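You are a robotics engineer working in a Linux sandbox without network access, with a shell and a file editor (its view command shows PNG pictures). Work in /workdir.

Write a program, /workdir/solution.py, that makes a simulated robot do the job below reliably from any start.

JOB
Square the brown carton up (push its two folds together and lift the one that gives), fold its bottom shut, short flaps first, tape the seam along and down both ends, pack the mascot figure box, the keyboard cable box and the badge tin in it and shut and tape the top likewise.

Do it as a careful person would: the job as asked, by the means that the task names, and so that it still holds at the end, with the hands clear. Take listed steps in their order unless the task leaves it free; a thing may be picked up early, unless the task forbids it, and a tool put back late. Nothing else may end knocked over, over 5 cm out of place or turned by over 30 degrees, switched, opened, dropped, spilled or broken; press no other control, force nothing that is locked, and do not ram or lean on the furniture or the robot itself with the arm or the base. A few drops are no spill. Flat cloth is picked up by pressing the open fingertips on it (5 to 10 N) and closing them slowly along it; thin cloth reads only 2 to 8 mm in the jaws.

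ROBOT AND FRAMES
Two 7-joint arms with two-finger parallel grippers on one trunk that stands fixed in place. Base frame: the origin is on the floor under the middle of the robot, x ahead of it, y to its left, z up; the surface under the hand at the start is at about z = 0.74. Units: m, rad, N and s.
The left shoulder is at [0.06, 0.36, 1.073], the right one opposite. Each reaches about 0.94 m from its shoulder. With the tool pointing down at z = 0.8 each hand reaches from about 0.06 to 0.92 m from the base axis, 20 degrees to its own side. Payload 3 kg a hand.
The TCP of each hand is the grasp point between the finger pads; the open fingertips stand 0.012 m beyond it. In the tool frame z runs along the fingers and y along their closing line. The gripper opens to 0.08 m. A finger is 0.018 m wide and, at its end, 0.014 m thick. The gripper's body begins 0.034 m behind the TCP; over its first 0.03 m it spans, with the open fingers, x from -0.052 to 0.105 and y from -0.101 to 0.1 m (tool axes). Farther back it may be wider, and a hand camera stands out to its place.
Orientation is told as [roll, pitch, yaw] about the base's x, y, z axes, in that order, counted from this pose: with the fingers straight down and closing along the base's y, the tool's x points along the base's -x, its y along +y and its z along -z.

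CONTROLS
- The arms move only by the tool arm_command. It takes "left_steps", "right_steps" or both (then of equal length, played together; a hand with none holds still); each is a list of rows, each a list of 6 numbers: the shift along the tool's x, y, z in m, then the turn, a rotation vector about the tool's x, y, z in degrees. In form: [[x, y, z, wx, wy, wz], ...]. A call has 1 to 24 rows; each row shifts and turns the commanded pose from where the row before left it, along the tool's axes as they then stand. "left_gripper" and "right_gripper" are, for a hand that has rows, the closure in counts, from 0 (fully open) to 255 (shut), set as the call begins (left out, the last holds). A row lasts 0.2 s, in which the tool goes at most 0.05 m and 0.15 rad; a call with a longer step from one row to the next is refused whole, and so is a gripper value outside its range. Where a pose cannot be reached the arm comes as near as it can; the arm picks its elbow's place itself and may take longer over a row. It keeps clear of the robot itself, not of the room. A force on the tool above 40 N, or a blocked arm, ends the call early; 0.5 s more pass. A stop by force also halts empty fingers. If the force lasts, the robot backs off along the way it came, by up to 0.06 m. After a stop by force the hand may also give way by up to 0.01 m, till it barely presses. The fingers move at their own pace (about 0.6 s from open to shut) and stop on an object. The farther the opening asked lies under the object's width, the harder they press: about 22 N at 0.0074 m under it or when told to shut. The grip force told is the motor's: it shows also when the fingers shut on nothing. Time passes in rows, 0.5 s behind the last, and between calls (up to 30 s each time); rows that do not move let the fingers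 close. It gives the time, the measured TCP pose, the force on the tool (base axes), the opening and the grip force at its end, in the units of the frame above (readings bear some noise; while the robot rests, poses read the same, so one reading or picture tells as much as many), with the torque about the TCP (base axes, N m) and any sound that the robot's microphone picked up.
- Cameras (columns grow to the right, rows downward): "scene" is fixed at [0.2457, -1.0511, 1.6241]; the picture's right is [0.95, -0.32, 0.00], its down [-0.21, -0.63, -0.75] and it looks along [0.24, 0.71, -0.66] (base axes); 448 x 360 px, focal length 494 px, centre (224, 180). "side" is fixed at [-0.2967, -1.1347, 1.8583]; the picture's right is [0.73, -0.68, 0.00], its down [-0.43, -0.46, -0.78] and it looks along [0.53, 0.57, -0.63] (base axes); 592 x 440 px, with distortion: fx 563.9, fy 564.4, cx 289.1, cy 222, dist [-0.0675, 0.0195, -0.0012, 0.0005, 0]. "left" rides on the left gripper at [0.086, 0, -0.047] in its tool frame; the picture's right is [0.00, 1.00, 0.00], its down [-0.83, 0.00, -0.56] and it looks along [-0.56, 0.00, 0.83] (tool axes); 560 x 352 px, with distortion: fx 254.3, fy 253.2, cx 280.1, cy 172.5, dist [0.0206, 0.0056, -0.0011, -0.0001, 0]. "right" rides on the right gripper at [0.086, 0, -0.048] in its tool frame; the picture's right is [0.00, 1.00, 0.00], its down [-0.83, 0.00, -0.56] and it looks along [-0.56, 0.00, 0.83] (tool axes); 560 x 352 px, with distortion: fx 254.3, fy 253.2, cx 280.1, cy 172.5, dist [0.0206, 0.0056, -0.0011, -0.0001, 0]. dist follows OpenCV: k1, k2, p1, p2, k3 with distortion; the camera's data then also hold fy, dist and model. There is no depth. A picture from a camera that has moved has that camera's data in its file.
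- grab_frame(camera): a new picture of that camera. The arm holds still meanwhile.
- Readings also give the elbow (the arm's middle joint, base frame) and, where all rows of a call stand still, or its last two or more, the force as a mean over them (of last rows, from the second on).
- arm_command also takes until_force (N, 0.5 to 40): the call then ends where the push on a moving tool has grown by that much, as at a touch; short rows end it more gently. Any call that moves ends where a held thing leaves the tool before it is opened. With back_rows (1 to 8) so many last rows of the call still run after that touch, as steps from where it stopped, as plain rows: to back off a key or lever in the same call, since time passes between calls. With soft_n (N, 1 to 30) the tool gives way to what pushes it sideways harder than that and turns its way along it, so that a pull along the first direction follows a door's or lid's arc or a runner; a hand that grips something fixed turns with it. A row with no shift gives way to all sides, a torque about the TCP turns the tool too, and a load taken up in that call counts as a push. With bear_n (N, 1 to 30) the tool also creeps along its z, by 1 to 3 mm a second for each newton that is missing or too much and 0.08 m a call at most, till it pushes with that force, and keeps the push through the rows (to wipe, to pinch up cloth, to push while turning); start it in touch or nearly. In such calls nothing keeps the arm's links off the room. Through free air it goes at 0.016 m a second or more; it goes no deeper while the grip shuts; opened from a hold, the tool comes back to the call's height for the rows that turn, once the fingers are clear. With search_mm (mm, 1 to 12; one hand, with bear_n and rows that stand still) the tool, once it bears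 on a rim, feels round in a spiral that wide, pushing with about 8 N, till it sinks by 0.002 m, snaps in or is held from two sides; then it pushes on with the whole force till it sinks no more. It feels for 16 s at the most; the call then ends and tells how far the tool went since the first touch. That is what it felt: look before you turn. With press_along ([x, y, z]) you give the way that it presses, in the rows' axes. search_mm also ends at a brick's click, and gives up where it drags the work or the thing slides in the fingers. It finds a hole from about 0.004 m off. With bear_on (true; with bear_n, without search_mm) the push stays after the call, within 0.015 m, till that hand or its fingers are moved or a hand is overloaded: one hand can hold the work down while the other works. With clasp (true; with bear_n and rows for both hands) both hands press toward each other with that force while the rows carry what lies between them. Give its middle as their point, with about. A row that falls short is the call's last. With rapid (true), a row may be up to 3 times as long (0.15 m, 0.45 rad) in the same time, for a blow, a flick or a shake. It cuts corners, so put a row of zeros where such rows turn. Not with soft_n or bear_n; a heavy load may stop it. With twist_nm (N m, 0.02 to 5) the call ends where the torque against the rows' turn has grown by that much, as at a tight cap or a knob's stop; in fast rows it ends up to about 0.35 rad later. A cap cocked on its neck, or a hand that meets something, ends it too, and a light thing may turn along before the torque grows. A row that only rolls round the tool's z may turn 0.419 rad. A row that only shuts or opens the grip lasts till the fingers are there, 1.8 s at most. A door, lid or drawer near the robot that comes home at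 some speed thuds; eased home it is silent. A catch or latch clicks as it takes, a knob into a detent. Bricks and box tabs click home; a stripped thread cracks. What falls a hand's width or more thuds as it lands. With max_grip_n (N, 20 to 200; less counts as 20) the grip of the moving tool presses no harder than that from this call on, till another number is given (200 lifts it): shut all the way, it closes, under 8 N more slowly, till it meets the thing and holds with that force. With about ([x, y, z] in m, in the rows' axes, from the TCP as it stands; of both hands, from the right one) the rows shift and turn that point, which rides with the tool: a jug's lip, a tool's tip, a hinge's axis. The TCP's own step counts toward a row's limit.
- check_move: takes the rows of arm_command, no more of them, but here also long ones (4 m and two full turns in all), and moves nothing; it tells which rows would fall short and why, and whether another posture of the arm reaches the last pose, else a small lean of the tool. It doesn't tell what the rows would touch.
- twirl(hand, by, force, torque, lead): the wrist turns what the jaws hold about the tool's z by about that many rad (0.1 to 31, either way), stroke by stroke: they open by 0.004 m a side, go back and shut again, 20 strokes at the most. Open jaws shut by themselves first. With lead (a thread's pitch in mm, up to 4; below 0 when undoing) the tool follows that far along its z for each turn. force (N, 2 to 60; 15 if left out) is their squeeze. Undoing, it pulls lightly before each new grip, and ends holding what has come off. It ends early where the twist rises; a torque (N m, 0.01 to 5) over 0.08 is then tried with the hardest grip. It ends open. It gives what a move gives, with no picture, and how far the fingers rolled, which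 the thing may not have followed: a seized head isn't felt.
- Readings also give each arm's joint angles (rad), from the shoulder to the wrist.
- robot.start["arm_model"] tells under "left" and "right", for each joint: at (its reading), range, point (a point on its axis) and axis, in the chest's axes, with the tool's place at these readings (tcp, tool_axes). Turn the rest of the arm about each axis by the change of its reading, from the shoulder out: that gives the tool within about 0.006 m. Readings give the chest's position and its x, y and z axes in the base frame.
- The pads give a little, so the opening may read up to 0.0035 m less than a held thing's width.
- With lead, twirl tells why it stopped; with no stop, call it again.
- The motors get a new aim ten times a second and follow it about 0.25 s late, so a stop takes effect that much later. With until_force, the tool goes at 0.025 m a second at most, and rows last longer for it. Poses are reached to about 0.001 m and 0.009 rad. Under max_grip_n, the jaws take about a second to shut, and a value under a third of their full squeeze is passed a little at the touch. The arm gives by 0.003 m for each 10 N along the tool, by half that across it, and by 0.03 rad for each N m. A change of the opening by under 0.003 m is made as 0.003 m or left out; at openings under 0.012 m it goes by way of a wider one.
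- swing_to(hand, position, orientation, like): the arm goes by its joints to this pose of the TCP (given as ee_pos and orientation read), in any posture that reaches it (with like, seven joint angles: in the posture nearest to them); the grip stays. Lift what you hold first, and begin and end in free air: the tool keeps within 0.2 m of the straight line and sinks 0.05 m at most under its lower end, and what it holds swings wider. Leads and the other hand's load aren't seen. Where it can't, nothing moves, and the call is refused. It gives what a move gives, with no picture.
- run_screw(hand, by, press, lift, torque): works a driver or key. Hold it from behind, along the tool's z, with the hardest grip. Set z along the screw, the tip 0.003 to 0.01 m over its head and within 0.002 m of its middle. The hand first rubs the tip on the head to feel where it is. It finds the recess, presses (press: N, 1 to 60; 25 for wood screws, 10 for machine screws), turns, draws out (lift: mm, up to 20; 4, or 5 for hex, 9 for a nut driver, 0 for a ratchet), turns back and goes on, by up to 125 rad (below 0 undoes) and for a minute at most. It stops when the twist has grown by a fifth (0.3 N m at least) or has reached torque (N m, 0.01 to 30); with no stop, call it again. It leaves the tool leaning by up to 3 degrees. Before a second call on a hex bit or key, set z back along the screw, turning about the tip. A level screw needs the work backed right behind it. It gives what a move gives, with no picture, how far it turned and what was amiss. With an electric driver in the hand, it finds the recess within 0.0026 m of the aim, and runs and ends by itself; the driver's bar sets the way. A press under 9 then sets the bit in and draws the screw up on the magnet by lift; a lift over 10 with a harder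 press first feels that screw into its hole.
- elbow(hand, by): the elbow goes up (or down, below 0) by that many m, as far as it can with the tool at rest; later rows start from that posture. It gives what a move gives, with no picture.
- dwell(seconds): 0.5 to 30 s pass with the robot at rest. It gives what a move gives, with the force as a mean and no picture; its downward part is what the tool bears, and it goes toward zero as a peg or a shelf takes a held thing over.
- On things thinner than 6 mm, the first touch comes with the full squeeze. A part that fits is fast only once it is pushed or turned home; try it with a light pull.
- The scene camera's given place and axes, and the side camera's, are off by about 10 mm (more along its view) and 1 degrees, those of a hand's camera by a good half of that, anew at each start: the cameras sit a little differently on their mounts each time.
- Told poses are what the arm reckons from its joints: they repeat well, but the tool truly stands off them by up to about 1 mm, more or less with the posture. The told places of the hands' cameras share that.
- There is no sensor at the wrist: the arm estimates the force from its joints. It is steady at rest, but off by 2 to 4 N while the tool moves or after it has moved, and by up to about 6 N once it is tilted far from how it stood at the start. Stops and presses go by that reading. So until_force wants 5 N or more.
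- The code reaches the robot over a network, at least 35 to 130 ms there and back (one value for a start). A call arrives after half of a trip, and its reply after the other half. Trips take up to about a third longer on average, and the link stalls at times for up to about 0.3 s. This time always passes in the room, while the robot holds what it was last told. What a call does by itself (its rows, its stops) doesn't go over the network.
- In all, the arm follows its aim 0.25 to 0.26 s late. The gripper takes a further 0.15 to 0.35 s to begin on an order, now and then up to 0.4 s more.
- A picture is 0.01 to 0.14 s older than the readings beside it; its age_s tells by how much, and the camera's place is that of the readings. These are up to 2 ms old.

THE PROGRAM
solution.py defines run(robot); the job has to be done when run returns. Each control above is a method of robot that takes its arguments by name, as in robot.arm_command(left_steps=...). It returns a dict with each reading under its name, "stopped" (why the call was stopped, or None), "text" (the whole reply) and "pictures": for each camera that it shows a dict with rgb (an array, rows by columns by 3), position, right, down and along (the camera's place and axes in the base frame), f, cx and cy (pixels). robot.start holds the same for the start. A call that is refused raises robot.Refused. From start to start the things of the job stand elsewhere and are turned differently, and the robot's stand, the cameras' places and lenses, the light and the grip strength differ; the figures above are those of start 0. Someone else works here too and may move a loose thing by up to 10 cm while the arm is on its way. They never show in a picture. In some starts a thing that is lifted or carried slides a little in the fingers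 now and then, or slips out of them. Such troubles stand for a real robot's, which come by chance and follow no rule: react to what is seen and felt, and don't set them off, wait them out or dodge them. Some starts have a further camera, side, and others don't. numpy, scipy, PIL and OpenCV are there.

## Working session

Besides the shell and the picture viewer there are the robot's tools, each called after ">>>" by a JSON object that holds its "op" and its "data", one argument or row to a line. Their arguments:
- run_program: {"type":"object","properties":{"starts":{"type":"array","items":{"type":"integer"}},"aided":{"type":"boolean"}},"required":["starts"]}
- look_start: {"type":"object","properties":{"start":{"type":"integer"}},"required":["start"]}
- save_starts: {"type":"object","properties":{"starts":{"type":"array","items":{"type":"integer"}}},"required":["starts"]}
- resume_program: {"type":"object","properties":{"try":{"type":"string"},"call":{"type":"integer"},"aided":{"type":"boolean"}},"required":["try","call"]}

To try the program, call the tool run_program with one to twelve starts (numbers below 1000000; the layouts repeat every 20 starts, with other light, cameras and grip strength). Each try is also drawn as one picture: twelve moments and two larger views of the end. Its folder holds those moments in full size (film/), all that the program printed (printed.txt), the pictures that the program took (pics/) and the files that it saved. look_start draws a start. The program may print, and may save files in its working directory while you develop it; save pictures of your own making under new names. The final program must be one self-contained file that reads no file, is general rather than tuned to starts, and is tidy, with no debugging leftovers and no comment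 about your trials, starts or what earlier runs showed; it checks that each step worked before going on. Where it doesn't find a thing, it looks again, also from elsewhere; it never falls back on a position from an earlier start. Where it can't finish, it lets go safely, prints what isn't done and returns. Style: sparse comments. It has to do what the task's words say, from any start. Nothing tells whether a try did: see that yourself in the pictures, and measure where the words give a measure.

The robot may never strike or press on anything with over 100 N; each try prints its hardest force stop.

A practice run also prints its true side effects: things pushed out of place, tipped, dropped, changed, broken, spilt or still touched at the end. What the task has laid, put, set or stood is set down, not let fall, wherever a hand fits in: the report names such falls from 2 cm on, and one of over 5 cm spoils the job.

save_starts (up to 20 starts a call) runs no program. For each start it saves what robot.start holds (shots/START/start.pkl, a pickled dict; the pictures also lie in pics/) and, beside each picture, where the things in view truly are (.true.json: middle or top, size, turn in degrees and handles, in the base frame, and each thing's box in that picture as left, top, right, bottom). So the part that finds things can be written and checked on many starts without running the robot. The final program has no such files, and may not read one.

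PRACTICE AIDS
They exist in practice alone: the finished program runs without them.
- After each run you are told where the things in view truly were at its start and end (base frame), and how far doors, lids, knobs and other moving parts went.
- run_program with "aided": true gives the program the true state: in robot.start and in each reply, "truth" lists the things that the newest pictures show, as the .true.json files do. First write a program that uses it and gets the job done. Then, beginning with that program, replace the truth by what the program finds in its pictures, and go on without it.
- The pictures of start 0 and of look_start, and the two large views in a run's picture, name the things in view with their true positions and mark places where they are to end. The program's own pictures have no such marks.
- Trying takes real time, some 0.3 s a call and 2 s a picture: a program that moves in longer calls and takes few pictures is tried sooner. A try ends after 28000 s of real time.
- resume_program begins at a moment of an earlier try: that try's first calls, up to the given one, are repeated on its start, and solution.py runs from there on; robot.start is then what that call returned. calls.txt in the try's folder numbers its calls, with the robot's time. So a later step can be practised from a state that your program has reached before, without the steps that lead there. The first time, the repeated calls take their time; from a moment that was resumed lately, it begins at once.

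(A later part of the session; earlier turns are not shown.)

```bash
cd /workdir && sed -n 1,400p src/steps.py
```

```text
# ---------------------------------------------------------------- the job

SURVEY = (((0.36, 0.22, 1.20), (0.60, 0.20), 0), ((0.45, 0.12, 1.16), (0.52, 0.30), 50),
          ((0.50, 0.24, 1.20), (0.50, 0.20), 0), ((0.48, 0.40, 1.16), (0.56, 0.20), -50),
          ((0.60, 0.42, 1.18), (0.52, 0.16), -100))
PARKED = {h: (OWN_SIDE[h], down(-20 * s)) for h, s in SIDE.items()}
# the last three joints, where the arm has to arrive in a certain posture
GUN_WRIST, PINCH_WRIST, CLASP_WRIST, RIGHT_WRIST = (2.1, 0.3, 0.9), (1.7, 0.8, 0.3), (1.5, 0.8, 1.2), (0.3, 0.6, 0.3)
# the roller's place along the seam, its height and the gun's tilt before and after a strip
HOVER = (-0.19, 0.05, -20)
# the hand's pose and opening on the tape gun, for each way that it may rest
GUN_GRIPS = {0: (on_handle(GUN_LEAN), HANDLE_WIDTH), 90: ((vec(0.035, -0.022, 0.0275), frame(Y, x=-X)), 0.055),
             180: ((vec(-0.047, -0.016, 0.021), rot(X, 180) @ on_handle(GUN_LEAN)[1]), HANDLE_WIDTH)}
# where the end walls are clasped: distance from the taped face, offset from the middle
TIPPING, RISING = (0.034, 0.042), (0.088, 0.033)
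# lean and depth of the grip; tilt, offset and the least height of the hand at which the thing touches down in the carton
GRASPS = dict(zip(ITEMS, ((24, 0.009), (31, 0.005), (-18, 0.002))))
SETTINGS = dict(zip(ITEMS, ((-14, -0.012, 0.092), (18, 0.017, 0.0935), (-4, -0.002, 0))))


def spots(x, y, yaws, step=0.012):
    return np.array([(*p, yaw) for p in lattice(*zip(x, y), step) for yaw in yaws])


def choose(candidates, gaps, enough, near, weight=0.03):
    """The spot with the most room, up to enough; of like ones the nearest."""
    best = np.argmax(np.minimum(gaps, enough) - weight * vec(*[Place(*c).gap(near) for c in candidates]))
    return Place(*candidates[best], room=gaps[best])


class Job:
    def __init__(self, robot):
        self.arms = Arms(robot)
        self.mounts, self.views, self.items, self.lifted = {}, [], {}, []
        self.box = self.gun = self.gun_home = self.hold = self.tray = self.leaflet = self.edge = self.lane = None
        self.state, self.gun_out = 'open', False

    # ------------------------------------------------------------ looking

    def shoot(self, *hands):
        views = [View(h, self.arms.call('grab_frame', camera=h)['pictures'][h], self.arms.width(h)) for h in hands]
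        return [view.correct(*self.mounts[view.hand]) for view in views] if self.mounts else views

    def scan(self, shift=0):
        """Pictures of the whole table from several places."""
        views = []
        for (x, y, z), (tx, ty), yaw in SURVEY:
            poses = {h: viewing(vec(x + shift, s * (y + 0.08) - 0.12, z + shift), vec(tx, s * (ty - 0.04) - 0.12, TABLE), s * yaw)
                     for h, s in SIDE.items()}
            if views:
                self.arms.move(**poses)
            else:
                self.arms.travel(grip=dict.fromkeys(HANDS, OPEN), **poses)
            views += self.shoot(*HANDS)
        return views

    def survey(self):
        views, self.mounts = [], {}
        for shift in (0, 0.04, -0.03):
            views += self.scan(shift)
            if not self.mounts:
                errors = mount_errors(views)
                self.mounts = {h: (errors[h], table_tint([v for v in views if v.hand == h])) for h in HANDS}
                views = [view.correct(*self.mounts[view.hand]) for view in views]
            self.tray, self.leaflet = self.tray or find_tray(views), self.leaflet or find_leaflet(views)
            self.box = self.box or find_flat(views, MIDDLE, WHOLE_TABLE)
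            self.gun = self.gun or find_gun(views, MIDDLE, WHOLE_TABLE)
            self.items = {n: self.items.get(n) or find_item(views, MIDDLE, WHOLE_TABLE, n, self.tray) for n in ITEMS}
            missing = [n for n, found in {'carton': self.box, 'tape gun': self.gun, **self.items}.items() if not found]
            if not missing and self.tray and self.leaflet:
                break
            views = views[-10:]
        check(not missing, f'not seen: {", ".join(missing)}')
        self.edge, self.lane, self.gun_home = find_table_edge(views), self.gun.y + 0.29, self.gun
        note('survey', self.box, self.gun, *self.items.values(), self.tray, self.leaflet, self.edge)

    def spot(self, what, near, look, find):
        """Finds a thing from close by; where it is not, looks all over the table and then closely again."""
        for tries in range(4):
            self.views = look(near, 0.02 * tries)
            found = find(self.views, near, NEARBY)
            note('SPOT', what, found)
            if found and np.linalg.norm(found.at() - near.at()) < 0.05:
                return found
            near = found or tries and find(self.scan(0.02 * (tries - 1)), near, WHOLE_TABLE) or near
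        raise Trouble(f'the {what} is not seen')

    def moved_to(self, place, find, *hands):
        """A last look before touching a thing: its new place, if it is no longer where it was."""
        found = find(self.shoot(*hands), place, NEARBY)
        note('LATE', found, found and found.gap(place, 180))
        return found if found and found.gap(place, 180) > 0.016 else None

    def carton_finder(self, *ways):
        return lambda *where: find_carton(*where, ways, self.state)

    def look_at_flat(self):
        def look(flat, higher):
            spot = Place(flat.x, flat.y, np.clip(flat.yaw, -115, -65))
            self.arms.travel(grip=dict.fromkeys(HANDS, OPEN), **{
                h: viewing(spot.at(-0.24 * s, 0, 0.27 + higher), spot.at(-0.07 * s), spot.yaw + 90 - 90 * s) for h, s in SIDE.items()})
            return self.shoot(*HANDS)

        self.box = self.spot('flat carton', self.box, look, find_flat)

    def look_at_box(self, *ways, aside=0):
        def look(box, back):
            spot = Place(box.x, box.y, np.interp(box.yaw, (90, TAPING_YAW), (90, 113)))
            self.arms.travel(grip=dict.fromkeys(HANDS, OPEN), **{
                h: viewing(spot.at(0.23 * s, 0.1 - back - aside, 0.42 + back), spot.at(0.04 * s, 0, 0.1), spot.yaw - 90 - 58 * s)
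                for h, s in SIDE.items()})
            return self.shoot(*HANDS)

        self.box = self.spot('carton', self.box, look, self.carton_finder(*ways))

    def confirm(self, test, looks=3):
        """Tries a test on the last pictures of the carton, then on ones from other places."""
        views = self.views
        for aside in (0.07, -0.05)[:looks - 1]:
            if not test(views, self.box):
                self.look_at_box(self.box.up, aside=aside)
                views = views + self.views
        return test(views, self.box)

    def expect(self, place):
        """Notes where the carton should have come to stand."""
        self.box = Place(place.x, place.y, place.yaw % 180, up=self.box.up, flaps=None)

    # ------------------------------------------------------------ finding room

    def fixed(self):
        return (gun_solids(self.gun) + ([solid(self.tray, TRAY)] if self.tray else [])
                + ([leaflet_solid(self.leaflet)] if self.leaflet else []))

    def solids(self, but=None):
        return self.fixed() + [item_solid(name, item) for name, item in self.items.items() if name != but]

    def patch(self, yaws, x=(0.12, 0.29), step=0.012):
        """Spots between the tape gun and the things to pack."""
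        return spots(self.edge + vec(*x), self.lane + vec(-0.1, 0.1), yaws, step)

    def folding_room(self, candidates):
        """The room there is to fold and pack the carton at these spots."""
        rim = RIM['top']
        shape = underside(outline(END, FACE), hand_points(
            at_walls(ORIGIN, END, rim, 25, 0.01), on_short_flaps(ORIGIN, rim, -0.03, 0.045), on_short_flaps(ORIGIN, rim, 0.022, -0.018),
            *[pinching_long_flap(ORIGIN, rim, h, a, b) for h in HANDS for a, b in ((0, 0), (0, 0.05), (35, 0), (66, 0))]))
        reaching = hand_points(*map(self.best_grasp, self.items)) * vec(1, 1, 0) + TABLE * Z if self.items else ORIGIN.at()[None]
        x, yaw = candidates[:, 0], candidates[:, 2]
        return np.min([room(shape, candidates, self.fixed()),
                       [distance(reaching, [solid(Place(*c), (2 * END, 2 * FACE, 0.3), -0.1)]).min() for c in candidates],
                       0.02 + leeway([{'left': in_box(ORIGIN, 20, 0.017, 0.25)}, on_long_flaps(ORIGIN, RIM['bottom'], 10, 0.08)], candidates),
                       x - 0.44, x - self.edge - 0.1, 0.045 - 0.005 * np.abs(yaw - 91)], 0)

    def taping_room(self, candidates):
        """The room there is to tape the carton at these spots and to turn it right round."""
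        rim = RIM[self.box.up]
        moments = [at_walls(Place(0, 0, -turn), half, rim, 0, 0.015) for turn in range(0, 91, 15) for half in (END, FACE)]
        shape = underside([ORIGIN.at() + np.hypot(END, FACE) * heading(a) for a in range(0, 360, 8)],
                          hand_points(at_walls(ORIGIN, END, rim, 25, 0.015), *moments))
        return np.min([room(shape, candidates, self.solids()), candidates[:, 0] - self.edge - 0.1, candidates[:, 0] - 0.42,
                       0.015 + leeway(moments + [{'left': on_seam(ORIGIN, rim, 0.05, 0.08)}], candidates)], 0)

    def free_spot(self, body, moments, x, near):
        candidates = in_reach(moments, self.patch(range(77, 98, 5), x))
        spot = choose(candidates, room(underside(body, hand_points(*moments)), candidates, self.solids()), 0.018, near, 0.06)
        note('flip', spot, spot.room)
        return spot

    # ------------------------------------------------------------ squaring up

    def make_room(self):
        """Slides the flat carton until the fingers fit beside both folds."""
        body = outline(0.18, 0.126)
        shape = underside(hand_points(squeeze(ORIGIN, *SQUEEZE[0][:4], -0.005)), body)
        moments = [squeeze(ORIGIN, *key) for key in SQUEEZE]
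        for tries in range(10):
            self.look_at_flat()
            flat, solids = self.box, self.solids()
            candidates = in_reach(moments, self.patch(range(-110, -69, 5), step=0.006))
            goal = choose(candidates, room(shape, candidates, solids), 0.012, flat, 0.05)
            gap = room(shape, flat.spot, solids)[0]
            note('flat', flat, gap, goal, goal.room)
            if (abs(flat.yaw + 90) < 26 and flat.x > self.edge + 0.105 and gap > min(0.004, goal.room - 0.001 * (2 + tries))
                    and (leeway(moments, flat.spot)[0] > 0 or flat.gap(goal) < 0.02)):
                return
            turn = wrap(goal.yaw - flat.yaw)
            stops = self.patch(flat.yaw + np.clip(turn * np.linspace(0.4 * (abs(turn) > 45), 1, 5), -45, 45))
            stops = np.vstack([goal.spot[:int(abs(turn) <= 45)], stops])
            ends = [flat.spot, goal.spot] if abs(turn) < 90 else [flat.spot]
            gaps = np.min([room(body, end + k * (stops - end), solids) for end in ends for k in np.linspace(0.15, 1, 7)], 0)
            self.slide(choose(stops, gaps, min(0.002, room(body, flat.spot, solids)[0]), goal, 0.02))
        raise Trouble('there is no room to squeeze the carton')

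    def slide(self, goal):
        arms, flat = self.arms, self.box
        turn = wrap(goal.yaw - flat.yaw)
        start = Place(flat.x, flat.y, -90 - min(turn, 0))
        end = Place(goal.x, goal.y, start.yaw + turn)
        note('slide', goal)
        arms.play([on_flat(start, 0.1)], grip=dict.fromkeys(HANDS, counts(0.04)))
        if not self.moved_to(flat, find_flat, *HANDS):
            arms.play([on_flat(start, 0.012)])
            arms.play([on_flat(start, -0.003)], 0.005)
            arms.play([on_flat(start.toward(end, k), -0.003) for k in np.linspace(0, 1, 3 + int(abs(turn) / 4))], 0.012)
            arms.play([on_flat(end, 0.008)], 0.006)
            self.box = Place(goal.x, goal.y, goal.yaw, up='flat')

    def raise_carton(self):
        """Pushes the folds together, lifts the one that gives until the walls have passed square, and stands it up."""
        arms, flat = self.arms, self.box
        moments = [upend(ORIGIN, 0.126, 90, s) for s in (0, 0.027, 0.054)]
        candidates = in_reach(moments, self.patch(range(-105, -69, 5), (0.11, 0.29)))
        stand = choose(candidates, room(underside(outline(0.1, 0.14), hand_points(*moments)), candidates, self.solids()), 0.02, flat)
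        note('stand', stand, stand.room)
        keys = np.array(SQUEEZE, float)
        beside = squeeze(flat, *keys[0, :4], -0.005)
        arms.play([{h: shifted(p, 0.08 * Z) for h, p in beside.items()}], grip=dict.fromkeys(HANDS, counts(0.049)))
        if self.moved_to(flat, find_flat, *HANDS):
            return
        arms.play([{h: shifted(p, 0.025 * Z) for h, p in beside.items()}])
        arms.play([beside], 0.008)
        note('beside', *[arms.lag(h) * 1000 for h in HANDS])
        check(max(arms.lag(h)[2] for h in HANDS) < 0.003, 'a finger came down on the carton')
        arms.play([squeeze(flat, *keys[0])], 0.004)
        keys[:2, 4] += np.clip(0.0005 * (26 - (arms.force('right') - arms.force('left')) @ flat.u / 2), 0, 0.008)
        arms.play([squeeze(flat, *keys[0])], 0.002)
        note('pressed', *[arms.lag(h) * 1000 for h in HANDS])
        check(arms.pressed_apart(flat.u) > 0.008, 'the fingers miss the folds')
        arms.play([squeeze(flat, *key) for key in ramp(keys[:2], (2, 9, 9, 9, 1)) + ramp(keys[1:3], (3.5, 4, 4, 4, 1))[1:]])
        note('lifted', *[arms.lag(h) * 1000 for h in HANDS])
        turned = flat.moved(0.03, 0, min(-92 - flat.yaw, 0)).moved(-0.03)
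        arms.play([squeeze(flat.toward(turned, np.clip((key[1] - 25) / 25 + (key[0] > 128), 0, 1)), *key)
                   for key in ramp(keys[2:], (4.5, 4, 4, 4, 1))[1:]])
        note('diamond', *[arms.lag(h) * 1000 for h in HANDS])
        check(arms.pressed_apart(turned.u) > 0.0015, 'the carton has not opened')
        start = turned.moved(*(sum(p for p, _ in squeeze(ORIGIN, *SQUEEZE[-1]).values())[:2] / 2))
        arms.play([upend(start, z, 0) for z in (0.16, 0.175, 0.195)]
                  + [upend(start.toward(stand, k), 0.21, 90 * k) for k in np.linspace(0, 1, 16)]
                  + [upend(stand, z, 90) for z in (0.18, 0.15, 0.135, 0.13, 0.126)])
        note('stood', *[arms.lag(h) * 1000 for h in HANDS])
        arms.play([upend(stand, 0.126, 90, s) for s in (0.002, 0.005, 0.012, 0.02, 0.03, 0.04, 0.048, 0.056)])
        arms.play([upend(stand, z, 90, s) for z, s in ((0.14, 0.064), (0.18, 0.08), (0.34, 0.09))])
        self.box.up = 'bottom'
        self.expect(stand.moved(turn=141))

    def square_up(self):
        for _ in range(4):
            if self.box.up == 'flat':
                self.make_room()
                self.raise_carton()
            if self.box.up != 'flat':
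                self.look_at_box('bottom', 'flat')
            if self.box.up == 'bottom':
                return
        raise Trouble('the carton stays flat')

    # ------------------------------------------------------------ moving the standing carton

    def carry(self, goal):
        """Takes the open carton by its near flap."""
        arms, box, rim = self.arms, self.box, RIM[self.box.up]
        lift = 0.008 if box.up == 'bottom' or len(self.items) == len(ITEMS) else 0
        arms.travel(right=PARKED['right'], left=over_near_flap(box, rim, 0.06), grip={'left': counts(0.05)})
        arms.move(0.02, left=over_near_flap(box, rim))
        arms.grip(left=SHUT)
        note('pinch', arms.width('left'))
        if arms.holds('left', BOARD):
            arms.move(0.02, left=[over_near_flap(box.toward(goal, k), rim, lift) for k in np.linspace(0, 1, 6)])
            arms.move(0.004, left=over_near_flap(goal, rim))
            self.expect(goal)
        arms.grip(left=counts(0.04))
        arms.move(left=shifted(arms.aim['left'], 0.06 * Z))

    def bring_home(self, slack=0):
        """Carries the open carton to where there is room to work on it, unless it has that."""
        candidates = spots((0.45, 0.58), self.lane + vec(-0.1, 0.1), (88, 91, 94))
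        home = choose(candidates, self.folding_room(candidates), 0.035, Place(0.51, -0.16, 91))
        for tries in range(5):
            note('home', home, home.room, self.folding_room(self.box.spot)[0])
            if self.folding_room(self.box.spot)[0] > min(0.015, home.room - 0.006) - slack - 0.003 * tries:
                return
            self.carry(home)
            self.look_at_box(self.box.up)
        raise Trouble('the carton cannot be moved into reach')

    def shove(self, goal, turn):
        """Slides the carton between the open fingers of both hands, turning it by about a right angle at most."""
        arms, box = self.arms, self.box
        quarters = round((80 - box.yaw - turn / 2) / 90)
        start, half = box.moved(turn=90 * quarters), FACE if quarters % 2 else END
        stop = Place(goal.x, goal.y, start.yaw + turn)

        def hands(place, *offsets):
            return at_walls(place, half, RIM[box.up], max(25 * (self.state != 'shut'), (place.yaw - 55) / 6), *offsets)

        arms.travel(**hands(start, END - half + 0.04, 0.1), grip=dict.fromkeys(HANDS, counts(0.06)))
        arms.play([hands(start, 0.02, 0.05), hands(start, 0.015)], 0.02)
        arms.play([hands(start, -0.004)], 0.005)
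        arms.play([hands(start.toward(stop, k), -0.004) for k in np.linspace(0, 1, 3 + int(abs(turn) / 4))[1:]], 0.014)
        note('turned', *[arms.lag(h) * 1000 for h in HANDS])
        self.expect(Place(goal.x, goal.y, box.yaw + turn))
        arms.play([hands(stop, 0.008)], 0.005)
        arms.play([hands(stop, 0.012, 0.05)] + [hands(stop.moved(turn=k * max(75 - stop.yaw, 0)), END - half + 0.04, 0.11)
                                                for k in (0, 0.33, 0.67, 1)])

    def turn(self, angle, goal, fits):
        """Shoves the carton until it has turned by the angle and stands at the goal, or where it fits as well."""
        for tries in range(7):
            if abs(angle) < 4 + tries and fits(0.002 * tries):
                return
            before, step = self.box, angle if abs(angle) < 98 else 90 * np.sign(angle)
            self.shove(goal, step)
            self.look_at_box(before.up)
            angle -= step + wrap(self.box.yaw - before.yaw - step, 180)
        raise Trouble('the carton does not turn')

    def turn_for_taping(self, more=0):
        candidates = spots((0.44, 0.58), self.lane + vec(-0.06, 0.14), (TAPING_YAW,))
        goal = choose(candidates, self.taping_room(candidates), 0.03, self.box)
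        note('taping', goal, goal.room, self.taping_room(self.box.spot)[0])
        self.turn(wrap(TAPING_YAW - self.box.yaw, 180) + more, goal,
                  lambda slack: self.taping_room(self.box.spot)[0] > min(0.015, goal.room - 0.008) - slack)

    # ------------------------------------------------------------ folding

    def fold_short_flaps(self):
        arms, box, rim = self.arms, self.box, RIM[self.box.up]
        arms.travel(**on_short_flaps(box, rim, -0.035, 0.13), grip=dict.fromkeys(HANDS, OPEN))
        arms.play([on_short_flaps(box, rim, -0.03, 0.045)])
        arms.play([on_short_flaps(box, rim, 0.022, 0.045), on_short_flaps(box, rim, 0.022, 0.002)], 0.008)
        arms.play([on_short_flaps(box, rim, 0.022, -0.016)], 0.005)
        note('shorts', *[arms.lag(h) * 1000 for h in HANDS])
        arms.play([on_short_flaps(box, rim, 0.022, 0.06)], 0.015)
        arms.play([on_short_flaps(box, rim, 0, 0.12)])
        self.state = 'shorts'

    def fold_long_flaps(self):
        """Bends the far flap over the short ones while they are held down, then the near one."""
        arms, box, rim = self.arms, self.box, RIM[self.box.up]
        near, far = (angle * (angle > 12) for angle in box.flaps[2:])

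        def pinch(hand, angle, back=0):
            return pinching_long_flap(box, rim, hand, angle, back)

        arms.travel(PINCH_WRIST, {'left': counts(0.04)}, left=pinch('left', far, 0.05))
        arms.travel(grip={'right': OPEN}, right=across_short_flaps(box, rim, 0.05))
        arms.move(0.012, left=pinch('left', far), right=across_short_flaps(box, rim, -0.004))
        arms.grip(left=SHUT)
        note('far pinched', arms.width('left'), arms.lag('right') * 1000)
        check(arms.holds('left', BOARD), 'the far flap is not in the fingers')
        arms.move(left=[pinch('left', a) for a in np.linspace(far, 36, 13)[1:]])
        arms.move(right=[across_short_flaps(box, rim, 0.12), shifted(across_short_flaps(box, rim, 0.18), -0.1 * box.u)])
        arms.travel(RIGHT_WRIST, {'right': counts(0.04)}, right=pinch('right', near, 0.05))
        arms.move(0.012, left=[pinch('left', a) for a in range(42, 67, 6)],
                  right=[pinch('right', near, b) for b in np.linspace(0.04, 0, 5)])
        arms.grip(right=SHUT)
        note('near pinched', arms.width('right'))
        check(arms.holds('right', BOARD), 'the near flap is not in the fingers')
        arms.move(right=[pinch('right', a) for a in (*range(3, 30, 3), *range(30, 67, 6)) if a > min(near, 60)])
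        arms.play([{h: pinch(h, a) for h in HANDS} for a in range(60, 35, -6)])
        arms.grip(**dict.fromkeys(HANDS, counts(0.035)))
        arms.play([{h: pinch(h, 36, 0.05) for h in HANDS}], 0.02)

    def crease(self):
        """Presses both long flaps flat, so that they spring back only half way."""
        arms, box, rim = self.arms, self.box, RIM[self.box.up]
        arms.travel(**on_long_flaps(box, rim, 10), grip=dict.fromkeys(HANDS, SHUT))
        arms.play([on_long_flaps(box, rim, a) for a in range(15, 96, 5)])
        note('creased', *[arms.lag(h) * 1000 for h in HANDS])
        arms.play([on_long_flaps(box, rim, a) for a in range(85, 24, -15)] + [on_long_flaps(box, rim, 25, 0.08)])
        self.state = 'ajar'

    def fold(self, end):
        for _ in range(7):
            self.look_at_box(end)
            if max(self.box.flaps[2:]) < 12:
                self.bring_home(0.012 * (min(self.box.flaps[:2]) > 40))
            shorts, longs = self.box.flaps[:2], self.box.flaps[2:]
            if self.state == 'ajar' and min(longs) > 20:
                return
            if max(longs) < 12 and min(shorts) < 40:
                self.fold_short_flaps()
                continue
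            if min(longs) < 12:
                self.fold_long_flaps()
            self.crease()
        raise Trouble('the flaps do not stay folded')

    # ------------------------------------------------------------ taping

    def with_gun(self, *poses):
        return [compose(pose, self.hold) for pose in poses]

    def look_at_gun(self):
        """Finds the tape gun, and brings it back to its place if it has left that while in the hand."""
        def look(gun, higher):
            eye = vec(np.clip(gun.x, 0.46, 0.72) - 0.1, min(gun.y, -0.25), TABLE + 0.36 + higher)
```

```bash
cd /workdir && sed -n 400,770p src/steps.py; cat src/dev.py
```

```text
            eye = vec(np.clip(gun.x, 0.46, 0.72) - 0.1, min(gun.y, -0.25), TABLE + 0.36 + higher)
            self.arms.travel(right=viewing(eye + 0.07 * Y, gun.at() + 0.03 * X, 0), grip={'right': OPEN})
            views = self.shoot('right')
            self.arms.move(right=viewing(eye - 0.12 * Y, gun.at() + 0.03 * X, 20))
            return views + self.shoot('right')

        for _ in range(5):
            self.gun = gun = self.spot('tape gun', self.gun, look, find_gun)
            if not gun.tipped and not self.gun_out and gun.gap(self.gun_home) > 0.03:
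                self.gun_home = gun
            self.gun_out = gun.tipped or gun.gap(self.gun_home) > 0.03
            if not self.gun_out:
                return
            self.fetch_gun()
        raise Trouble('the tape gun is not back in its place')

    def fetch_gun(self):
        """Carries the fallen tape gun to its place, and turns it a quarter toward lying on its plate if it does not."""
        arms, gun, home = self.arms, self.gun, self.gun_home
        hold, width = GUN_GRIPS[gun.tipped]
        goals = {0: gun_resting(home, -0.006), 90: gun_resting(home.moved(0, 0.04, -6), -0.012, 46), 180: gun_on_roll(home, -0.012)}

        def come_down(pose, wrist):
            above, near, there = (shifted(compose(pose, hold), z * Z) for z in (0.12, 0.055, 0))
            arms.travel(wrist, right=above)
            return arms.move(0.02, right=near, until_force=15, must=False) and arms.move(0.005, right=there, until_force=10, must=False)

        arms.grip(right=counts(width + 0.025))
        reached = come_down(gun_resting(gun, 0, gun.tipped), GUN_WRIST if not gun.tipped and abs(wrap(gun.yaw)) < 45 else None)
        if reached:
            arms.grip(right=SHUT)
        note('fetch', gun.tipped, arms.width('right'))
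        if reached and arms.holds('right', width):
            self.gun = home
            come_down(goals[gun.tipped], None if gun.tipped else GUN_WRIST)
            note('fetched', (arms.pose('right')[0] - home.at()) * 1000)
        arms.grip(right=counts(width + 0.025))
        arms.move(0.02, right=shifted(arms.aim['right'], -0.05 * arms.aim['right'][1][:, 2]))

    def measure_hold(self, sag=0):
        """Tells whether the tape gun is still in the fingers much as it was taken."""
        found = self.arms.holds('right', HANDLE_WIDTH) and find_hold(self.shoot('right')[0], self.arms.pose('right'))
        if found:
            self.hold = on_handle(*found, sag)
        note('HOLD', sag, found)
        return found and abs(found[0] - GUN_LEAN) < 14 and np.linalg.norm(found[1]) < 0.009

    def take_gun(self):
        arms, swivel = self.arms, 0.3
        for _ in range(6):
            self.look_at_gun()
            self.hold = on_handle(GUN_LEAN)
            arms.travel(right=PARKED['right'])
            arms.swing('right', compose(gun_resting(self.gun, 0.14), on_handle(GUN_LEAN + 16)), GUN_WRIST, swivel)
            arms.move(right=self.with_gun(gun_resting(self.gun, 0.04)), grip={'right': counts(0.042)})
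            note('wrist', vec(*arms.now['right_joint angles']))
            # with the wrist bent the other way, the arm cannot roll along the seam
            if arms.now['right_joint angles'][5] < -0.12:
                swivel += 0.3
                continue
            if arms.move(0.008, right=self.with_gun(gun_resting(self.gun)), until_force=12, must=False):
                arms.grip(right=SHUT)
                if self.measure_hold():
                    self.gun_out = True
                    if arms.move(0.02, right=self.with_gun(gun_resting(self.gun, 0.06)), must=False):
                        return
                arms.grip(right=counts(0.042))
        raise Trouble('the tape gun cannot be picked up')

    def gun_path(self):
        """Hand poses from above the gun's place to where it hangs beside the carton's right end."""
        (start, R), (goal, goal_R) = self.with_gun(gun_resting(self.gun_home, 0.06), rolling(self.box, *HOVER))
        turn = Rotation.from_matrix(goal_R @ R.T).as_rotvec()
        turn -= 2 * np.pi * unit(turn) * (turn @ R[:, 2] > 0)
        return [(start + k * (goal - start) + 4 * k * (1 - k) * vec(0, -0.06, 0.04), Rotation.from_rotvec(k * turn).as_matrix() @ R)
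                for k in np.linspace(0, 1, 25)]

    def return_gun(self):
        arms, home, path = self.arms, self.gun_home, self.gun_path()
        for _ in range(3):
            way = path[np.argmin([angle_between(pose, arms.aim['right']) for pose in path])::-1]
            if not arms.holds('right', HANDLE_WIDTH) or arms.move(0.03, right=way, must=False):
                break
        if arms.holds('right', HANDLE_WIDTH):
            self.measure_hold()
            arms.move(0.02, right=self.with_gun(gun_resting(home, 0.06), gun_resting(home, 0.018)), until_force=12, must=False)
            arms.move(0.004, right=self.with_gun(gun_resting(home, -0.008)), until_force=8, must=False)
            note('laid', (arms.pose('right')[0] - home.at()) * 1000)
            arms.grip(right=counts(0.042))
        self.let_go('right')
        self.look_at_gun()
        arms.travel(right=PARKED['right'])

    def hold_seam(self):
        """Presses the long flaps down with the left hand, unless the carton is no longer where it was."""
        arms, box, rim = self.arms, self.box, RIM[self.box.up]
        arms.travel(left=on_seam(box, rim, 0.05, 0.065), grip={'left': OPEN})
        if self.moved_to(box, self.carton_finder(box.up), 'right'):
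            return False
        for height, opening in ((0.028, 0.08), (0.014, 0.06), (-0.008, 0.045)):
            arms.move(0.006, left=on_seam(box, rim, 0.05, height), grip={'left': counts(opening)})
        note('held', arms.lag('left') * 1000)
        check(0.004 < arms.lag('left')[2] < 0.012, 'the long flaps do not lie flat')
        return True

    def lay_strip(self, deeper):
        """Tapes from half way down the right end wall to beyond the middle of the seam."""
        arms, box, rim = self.arms, self.box, RIM[self.box.up]
        keys, seam = [HOVER], 0.0035 - deeper

        def roll(step, *more):
            arms.move(step, right=self.with_gun(*[rolling(box, *key) for key in ramp([keys[-1], *more], (0.05, 0.05, 5))[1:]]))
            keys.extend(more)
            note('roll', vec(*more[-1]) * (1000, 1000, 1), arms.heard, arms.lag('right') * 1000)
            check(arms.holds('right', HANDLE_WIDTH), 'the tape gun has slipped out')

        try:
            for wall in (-0.114, -0.1115, -0.109):
                roll(0.03, (-0.137, -0.048, -48))
                arms.heard = ''
                roll(0.005, (wall, -0.048, -48), (wall, -0.03, -48))
                if 'rip' in arms.heard:
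                    break
                roll(0.01, (-0.137, -0.03, -48))
            else:
                raise Trouble('the tape does not take')
            roll(0.008, (wall, -0.006, -48), (wall, 0.001, -42))
            for edge in (0.0055, 0.007, 0.0085, 0.01):
                roll(0.004, (-0.111, edge, -30), (-0.105, edge, -22))
                if arms.lag('right') @ box.u > -0.002:
                    break
                seam += 0.0007
            else:
                raise Trouble('the roller does not get over the edge')
            roll(0.004, (-0.098, seam, -19))
            roll(0.006, (-0.05, seam, -18))
            arms.move(0.012, left=[on_seam(box, rim, s, h) for s, h in ((0.05, 0.008), (0.092, 0.008), (0.092, -0.005))])
            roll(0.01, (0.03, seam, -18))
        finally:
            arms.heard = ''
            arms.move(0.02, right=shifted(arms.aim['right'], 0.03 * Z - 0.02 * box.u))
            arms.move(0.03, right=self.with_gun(rolling(box, keys[-1][0] - 0.02, 0.06, -20), rolling(box, *HOVER)))
        note('parted', arms.heard)

    def tape_right_end(self, deeper):
        arms = self.arms
        if not self.hold_seam():
            return
        self.take_gun()
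        try:
            arms.move(0.03, right=self.gun_path())
            if self.measure_hold(2) and arms.lag('left')[2] > 0.004:
                self.lay_strip(deeper)
                self.state = 'shut'
        finally:
            if arms.aim['left'][0][2] < CLEAR:
                arms.move(left=[shifted(arms.aim['left'], 0.035 * Z), shifted(arms.aim['left'], 0.13 * Z + 0.05 * self.box.u)])
            self.return_gun()

    def tape(self, end):
        """Lays a strip from each end, turning the carton round in between; the two overlap in the middle."""
        if self.gun_out:
            self.look_at_gun()
        self.look_at_box(end)
        for half_turn in (0, -180):
            self.turn_for_taping(half_turn)
            strips = 0
            while not self.confirm(shows_tape, 2 if strips else 1):
                check(strips < 4, 'the tape does not cover the seam')
                self.turn_for_taping()
                self.tape_right_end(0.0007 * strips)
                self.look_at_box(end)
                strips += 1
            self.state = 'shut'

    # ------------------------------------------------------------ turning over

    def quarter_turn(self, start, goal, corners, rolls):
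        """Turns the carton about the line between its clasped end walls; corners are (v, z) from that line."""
        arms = self.arms

        def height(turn):
            return max(-v * sin(turn) - z * cos(turn) for v, z in corners)

        def hands(k, lift, left_gap=-0.005, right_gap=None):
            return clasp(start.toward(goal, k), height(90 * k) + lift, rolls[0] + k * (rolls[1] - rolls[0]),
                         left_gap, left_gap if right_gap is None else right_gap)

        if arms.aim['left'][0][2] > CLEAR - 0.05:
            arms.travel(CLASP_WRIST, left=hands(0, 0.12, 0.03)['left'])
            arms.travel(RIGHT_WRIST, right=hands(0, 0.12, 0.03)['right'])
        arms.play([hands(0, 0.1, 0.03), hands(0, 0.04, 0.018)], grip={'left': counts(0.05), 'right': SHUT})
        arms.play([hands(0, 0, 0.012)], 0.015)
        arms.play([hands(0, 0, 0.004, 0.012), hands(0, 0, -0.004, 0.012), hands(0, 0, -0.009, -0.001)], 0.004)
        start = start.moved(-0.004)
        note('clasp', *[arms.lag(h) * 1000 for h in HANDS])
        check(arms.pressed_apart(start.u) > 0.004, 'the carton is not between the hands')
        arms.play([hands(0, 0.006), hands(0, 0.014)] + [hands(k, 0.014 + 0.02 * sin(180 * k)) for k in np.linspace(0.05, 1, 20)], 0.03)
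        note('turned', *[arms.lag(h) * 1000 for h in HANDS])
        arms.play([hands(1, 0), hands(1, 0, 0.004)], 0.004)
        arms.play([hands(1, 0.003, 0.012), hands(1, 0.05, 0.018), hands(1, 0.12, 0.03)])

    def turn_over(self):
        """Tips the carton onto its near wall, then onto its taped bottom."""
        tall = RIM['bottom'] + 0.007
        for _ in range(4):
            self.look_at_box(*sorted(('bottom', 'side', 'top'), key=lambda up: up != self.box.up))
            if self.box.up == 'top':
                return
            upright = self.free_spot(outline(END, FACE), [clasp(ORIGIN.moved(0, -RISING[1]), RISING[0], 0, 0.012, 0.012)],
                                     (0.11, 0.33), Place(0.48, self.box.y, 91))
            side = self.box
            if self.box.up == 'bottom':
                self.turn(90 - self.box.yaw, self.box, lambda slack: True)
                side = self.free_spot(outline(END, tall / 2) + tall / 2 * Y,
                                      [clasp(ORIGIN.moved(0, TIPPING[0]), FACE + TIPPING[1], 45, 0.012, 0.012),
                                       clasp(ORIGIN.moved(0, RISING[0]), FACE + RISING[1], -90, 0.012, 0.012)],
                                      (0.17, 0.38), upright.moved(0, -0.06))
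                self.quarter_turn(self.box.moved(0, TIPPING[1]), side.moved(0, TIPPING[0]),
                                  [(v - TIPPING[1], TIPPING[0] - z) for v in (-FACE, FACE) for z in (0, tall)], (-45, 45))
                self.box = Place(side.x, side.y, side.yaw, up='side')
            self.quarter_turn(side.moved(0, RISING[0]), upright.moved(0, -RISING[1]),
                              [(v - RISING[0], z - RISING[1]) for v in (0, tall) for z in (-FACE, FACE)], (-90, 0))
            self.box, self.state = Place(upright.x, upright.y, upright.yaw, up='top'), 'open'
        raise Trouble('the carton does not stand on its bottom')

    # ------------------------------------------------------------ packing

    def grasp_heading(self, name, item):
        """The farther away a thing lies, the more the wrist leans toward the robot."""
        if 'tin' in name:
            return np.interp(item.x, (0.55, 0.7), (130, 10))
        handy = np.interp(item.x, (0.55, 0.75), (55, 165))
        return handy + wrap(item.yaw - handy, 180)

    def best_grasp(self, name):
        item, (slant, depth) = self.items[name], GRASPS[name]
        return on_item(item, slant, depth + 0.85 * (item.size[2] - ITEMS[name][2]), self.grasp_heading(name, item))

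    def above_grasp(self, name):
        p, R = self.best_grasp(name)
        return vec(np.clip(p[0], 0.42, 0.72), p[1], TABLE + 0.27), R

    def drag_clear(self, name):
        """Drags a thing away from what stands where the fingers have to go; tells whether that was needed."""
        item, (p, R) = self.items[name], self.best_grasp(name)
        here = Place(item.x, item.y, 0)
        shape = underside(hand_points((p, R)), p + lattice((-0.009, -0.05, 0), (0.009, 0.05, TIP)) @ R.T,
                          spread(outline(*vec(*item.size[:2]) / 2), item.spot)[0] + 0.015 * Z) - vec(item.x, item.y, 0)
        others = [solid(self.box, (2 * END, 2 * FACE, RIM['top'] + FLAP))] + self.solids(name)
        candidates = spots(item.x + vec(-0.04, 0.04), item.y + vec(-0.04, 0.04), (0,), 0.008)
        goal = choose(candidates, room(shape, candidates, others), 0.008, here, 0.1)
        note('drag', room(shape, here.spot, others)[0], goal, goal.room)
        if room(shape, here.spot, others)[0] > min(0.001, goal.room - 0.004):
            return False
        top = item.base + item.size[2]
        self.arms.move(grip={'left': counts(0.016)}, left=[(here.at(z=top + z), down(-90)) for z in (0.2, 0.03)])
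        self.arms.move(0.005, must=False, left=[(spot.at(z=top + TIP + z), down(-90))
                                                for spot, z in ((here, -0.003), (goal, -0.003), (goal, 0.01))])
        return True

    def pick(self, name):
        arms = self.arms

        def look(item, higher):
            self.arms.travel(grip={'left': counts(0.072)}, left=(
                vec(np.clip(item.x, 0.42, 0.72), item.y, TABLE + 0.27 + 2 * higher), lean(heading(self.grasp_heading(name, item)), -15)))
            return self.shoot('left')

        def find(*where):
            return find_item(*where, name, self.tray)

        for _ in range(6):
            self.items[name] = item = self.spot(name, self.items[name], look, find)
            if self.drag_clear(name):
                continue
            p, R = self.best_grasp(name)
            arms.move(left=[self.above_grasp(name), (p + 0.09 * Z, R)])
            if self.moved_to(item, find, 'left'):
                continue
            arms.move(left=(p + 0.035 * Z, R))
            if arms.move(0.008, left=(p, R), until_force=12, must=False):
                arms.grip(left=SHUT)
                if abs(arms.width('left') - item.size[1]) < 0.005:
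                    arms.move(0.03, left=[(p + 0.06 * Z, R), self.above_grasp(name)], must=False)
                    note('picked', name, arms.width('left'))
                    if arms.holds('left', item.size[1]):
                        return self.lifted.append(name)
                arms.grip(left=counts(0.072))
        raise Trouble(f'the {name} cannot be picked up')

    def put_in(self, name):
        """Lowers what the left hand holds into the carton until it touches; puts it back if it does not get down."""
        arms, (tilt, along, least) = self.arms, SETTINGS[name]
        for force in (7, 11, 15):
            self.box = self.moved_to(self.box, self.carton_finder('top'), 'right') or self.box
            way = [(arms.aim['left'][0], down(-60))] * int(arms.aim['left'][0][1] > self.box.y + 0.1)
            arms.move(left=way + [in_box(self.box, tilt, along, height) for height in (0.27, 0.23)], must=False)
            if not arms.holds('left', self.items[name].size[1]):
                return
            arms.move(0.005, left=in_box(self.box, tilt, along, 0.07), until_force=force, must=False)
            height = arms.pose('left')[0][2] - TABLE
            note('placed', name, (arms.pose('left')[0] - self.box.at()) * 1000)
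            if least * (self.lifted.count(name) < 3) < height < 0.115:
                arms.grip(left=counts(0.068))
                return arms.move(0.025, left=in_box(self.box, tilt, along, 0.26))
            arms.move(0.025, left=in_box(self.box, tilt, along, 0.27))
            if height < 0.115:
                break
        p, R = self.best_grasp(name)
        arms.move(left=[(self.above_grasp(name)[0], down(-60)), self.above_grasp(name), (p + 0.06 * Z, R), (p + 0.03 * Z, R)])
        arms.move(0.005, left=(p - 0.01 * Z, R), until_force=7, must=False)
        arms.grip(left=counts(0.072))

    def pack(self, name):
        for _ in range(5):
            self.look_at_box('top')
            if name in self.lifted and self.confirm(partial(shows_inside, ITEM_COLOURS[name]), 2):
                return self.items.pop(name)
            self.bring_home(0.012 * (len(self.items) < len(ITEMS)))
            self.arms.travel(right=viewing(self.box.at(-0.24, 0.17, 0.43), self.box.at(-0.05, 0, 0.12), 15))
            self.pick(name)
            self.put_in(name)
        raise Trouble(f'the {name} is not in the carton')

    # ------------------------------------------------------------ the whole

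    def let_go(self, *hands):
        """Sets down what a hand may carry, opens the fingers and takes the hand up."""
        arms = self.arms
        for h in hands:
            if arms.width(h) > 0.01 and arms.now[h + '_grasp_force'] > 10:
                arms.move(0.005, **{h: (vec(*arms.aim[h][0][:2], TABLE + 0.02), arms.aim[h][1])}, until_force=8, must=False)
            arms.move(grip={h: counts(min(max(arms.width(h) + 0.02, 0.04), 0.08))}, **{h: [arms.aim[h]] * 2}, must=False)
        low = [h for h in hands if arms.aim[h][0][2] < CLEAR]
        if low:
            arms.move(0.01, must=False, **{h: shifted(arms.aim[h], 0.01 * Z - 0.03 * arms.aim[h][1][:, 2]) for h in low})
            arms.rise(*low)

    def steps(self):
        return [('find the things', self.survey), ('square the carton up', self.square_up),
                ('fold the bottom shut', partial(self.fold, 'bottom')), ('tape the bottom', partial(self.tape, 'bottom')),
                ('turn the carton over', self.turn_over), *[(f'pack the {name}', partial(self.pack, name)) for name in ITEMS],
                ('fold the top shut', partial(self.fold, 'top')), ('tape the top', partial(self.tape, 'top')),
                ('take the hands away', partial(self.arms.travel, **PARKED))]

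    def attempt(self, name, step):
        for _ in range(5):
            try:
                step()
                return True
            except Trouble as trouble:
                print(f'Could not {name}: {trouble}')
                note('TROUBLE', trouble)
                self.let_go(*HANDS)
        return False


def run(robot):
    job = Job(robot)
    steps = job.steps()
    for k, (name, step) in enumerate(steps):
        if not job.attempt(name, step):
            print('Not done:', '; '.join(name for name, _ in steps[k:]))
            return
    print('Done')


# ================================================================ DEV ONLY
import json, pickle, base64, traceback
np.set_printoptions(precision=3, suppress=True, linewidth=170)
TRUTH, JOB = {}, []
_log, _rows, _notes, _looks = (open(f, 'w') for f in ('truth.jsonl', 'rows.jsonl', 'notes.txt', 'looks.jsonl'))
def _take(o, name='', n=0, w=0):
    tr = o.get('truth')
    if isinstance(tr, dict): tr = tr.get('things', tr)
    for t in tr or []: TRUTH[t['name']] = dict(t, k=n)
    if name == 'grab_frame': _log.write(json.dumps({'k': n, 'things': tr, 'w': w}) + '\n'); _log.flush()
_call = Arms.call
def _dev_call(self, name, **args):
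    q0 = {h: list(self.now[h + '_joint angles']) for h in HANDS}; t0 = self.now['t']
    self.n = getattr(self, 'n', 0) + 1
    o = _call(self, name, **args); _take(o, name, self.n, self.width(args['camera']) if 'camera' in args else 0)
    if name in ('arm_command', 'swing_to'):
        _rows.write(json.dumps([self.n, name, args, q0, {h: list(o[h + '_joint angles']) for h in HANDS}, o['t'] - t0, [str(v) for k, v in o.items() if 'reach' in k]]) + '\n'); _rows.flush()
        if any('reach' in k for k in o) or o['stopped'] and 'until_force' not in args: note('STOP', o['stopped'], [k + str(v) for k, v in o.items() if 'reach' in k])
        if any(k in str(o.get('heard', '')) for k in ('thud', 'crack')): note('HEARD', o['heard'])
    return o
Arms.call = _dev_call
def cart():
    s = ' '.join(f"{n[13:].replace(' flap','').replace(' bottom','B').replace(' top','T').replace(' wall','W')}={t['now']:.0f}" for n, t in sorted(TRUTH.items()) if 'now' in t and n.startswith('brown'))
    c = TRUTH.get('brown carton', {})
    return f"C{c.get('centre')} {c.get('yaw')} {c.get('tilt')} {s}" if c else ''
def note(tag, *a):
    A = JOB[0].arms
    f = lambda x: f'({x.x:.3f},{x.y:.3f},{x.yaw:.0f})' if isinstance(x, Place) else f'{x:.3f}' if isinstance(x, (float, np.floating)) else str(x.round(1)) if isinstance(x, np.ndarray) else str(x)
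    if tag in ('SPOT', 'LATE') and TRUTH: a = a + (true_error(a[0] if tag == 'SPOT' else None, a[tag == 'SPOT']),)
    if tag == 'SPOT' and a[0] == 'tape gun' and TRUTH: t = TRUTH['red tape gun']; a = a + (getattr(a[1], 'tipped', ''), getattr(a[1], 'share', ''), 'true', t['centre'], t['yaw'], t['tilt'])
    if tag == 'HOLD' and TRUTH: a = (a[0], a[1] and np.r_[a[1][0], a[1][1] * 1000], 'true', true_hold(A))
    s = f"{getattr(A, 'n', 0)} {tag} " + ' '.join(map(f, a))
    _notes.write(f"{s} | t={A.now['t']:.0f} F{A.force('left').round()}{A.force('right').round()} {cart()} q" + ' '.join(str(vec(*A.now[h + '_joint angles']).round(1)) for h in HANDS) + '\n'); _notes.flush()
def true_box(up):
    c = TRUTH['brown carton']; a = heading(c['yaw']); n = np.cross(Z, a) * (1 if up == 'bottom' else -1)
    w = [TRUTH.get(f'brown carton {k} wall') for k in ('left', 'right', 'back')]
    al = max((x for x in w[:2] if x), key=lambda x: x['k'])['now']
    return Place(*(vec(*c['centre']) + 0.0767 * sin(al) * n + 0.075 * cos(al) * a)[:2], c['yaw'])
def true_error(what, p):
    try:
        up = getattr(p, 'up', None)
        if up in RIM: t = true_box(up)
        elif up == 'flat':
            t = max((TRUTH.get(n, {'k': -1}) for n in ('brown carton inside', 'brown carton')), key=lambda t: t['k'])
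            t = Place(*t['top'][:2], t['yaw']).moved(.075, .045) if 'top' in t else Place(*t['centre'][:2], t['yaw']).moved(.075)
        else:
            t = min((TRUTH[n] for n in ('red tape gun', *ITEMS) if n in TRUTH), key=lambda t: np.hypot(t['centre'][0] - p.x, t['centre'][1] - p.y))
            t = Place(*t['centre'][:2], t['yaw'])
        if getattr(p, 'tipped', 0): p = Place(p.x, p.y, p.yaw + 21.7 * p.tipped / 90)
        d = p.at() - t.at()
        return f'err {d @ p.u * 1000:.0f},{d @ p.v * 1000:.0f},{wrap(p.yaw - t.yaw, 180):.1f}'
    except Exception as e: return '?'
def true_hold(A):
    t = TRUTH['red tape gun']; p, R = A.pose('right'); H, R0 = on_handle(GUN_LEAN)
    c = R0 @ R.T @ (vec(*t['centre']) - p); want = vec(0, 0, .029) - H
    Q = Rotation.from_rotvec(np.cross(unit(want), unit(c))).as_rotvec(degrees=True)
    return vec(GUN_LEAN + Q[1], Q[2], (np.linalg.norm(want) - np.linalg.norm(c)) * 1000)
_spot, _moved = Job.spot, Job.moved_to
def _dump(kind, near, found, n0):
    P = lambda p: p and {k: np.asarray(v).tolist() for k, v in p.__dict__.items() if k not in ('u', 'v', 'spot')}
    _looks.write(json.dumps([kind, n0, JOB[0].arms.n, P(near), P(found)]) + '\n'); _looks.flush(); return found
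def spot(self, what, near, *a): n0 = self.arms.n; return _dump(what, near, _spot(self, what, near, *a), n0)
def moved_to(self, near, *a): n0 = self.arms.n; return _dump('late', near, _moved(self, near, *a), n0)
Job.spot, Job.moved_to = spot, moved_to
def freeze(x):
    if isinstance(x, Place): return ('PLACE', dict(x.__dict__))
    if isinstance(x, dict): return {k: freeze(v) for k, v in x.items() if k not in ('arms', 'views')}
    return type(x)(map(freeze, x)) if type(x) in (list, tuple) else x
def thaw(x):
    if type(x) is tuple and len(x) == 2 and isinstance(x[0], str) and x[0] == 'PLACE':
        p = Place(0, 0, 0); p.__dict__.update(x[1]); return p
    if isinstance(x, dict): return {k: thaw(v) for k, v in x.items()}
    return type(x)(map(thaw, x)) if type(x) in (list, tuple) else x
NAMES = 'survey square foldB tapeB flip masc keyb badg foldT tapeT park'.split()
def run(robot):
    J = Job(robot); JOB.append(J); A = J.arms; first, last = 0, len(NAMES)
    if 'RESUME' in globals():
        name, A.n, A.aim, job, truth = thaw(pickle.loads(base64.b64decode(RESUME)))
        J.__dict__.update(job); TRUTH.update(truth); first = NAMES.index(name)
        if 'AT' in globals(): A.n, A.aim = AT, {h: A.pose(h) for h in HANDS}; exec(globals().get('AFTER', ''))
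    else: _take(robot.start); A.n = 0
    if globals().get('UNTIL'): last = NAMES.index(UNTIL) + 1
    for tag, (name, step) in list(zip(NAMES, J.steps()))[first:last]:
        pickle.dump(freeze((tag, A.n, A.aim, J.__dict__, TRUTH)), open(f'state_{tag}.pkl', 'wb')); note('====', tag)
        if not J.attempt(name, step): return print('NOT DONE', tag)
    print('Done')
```

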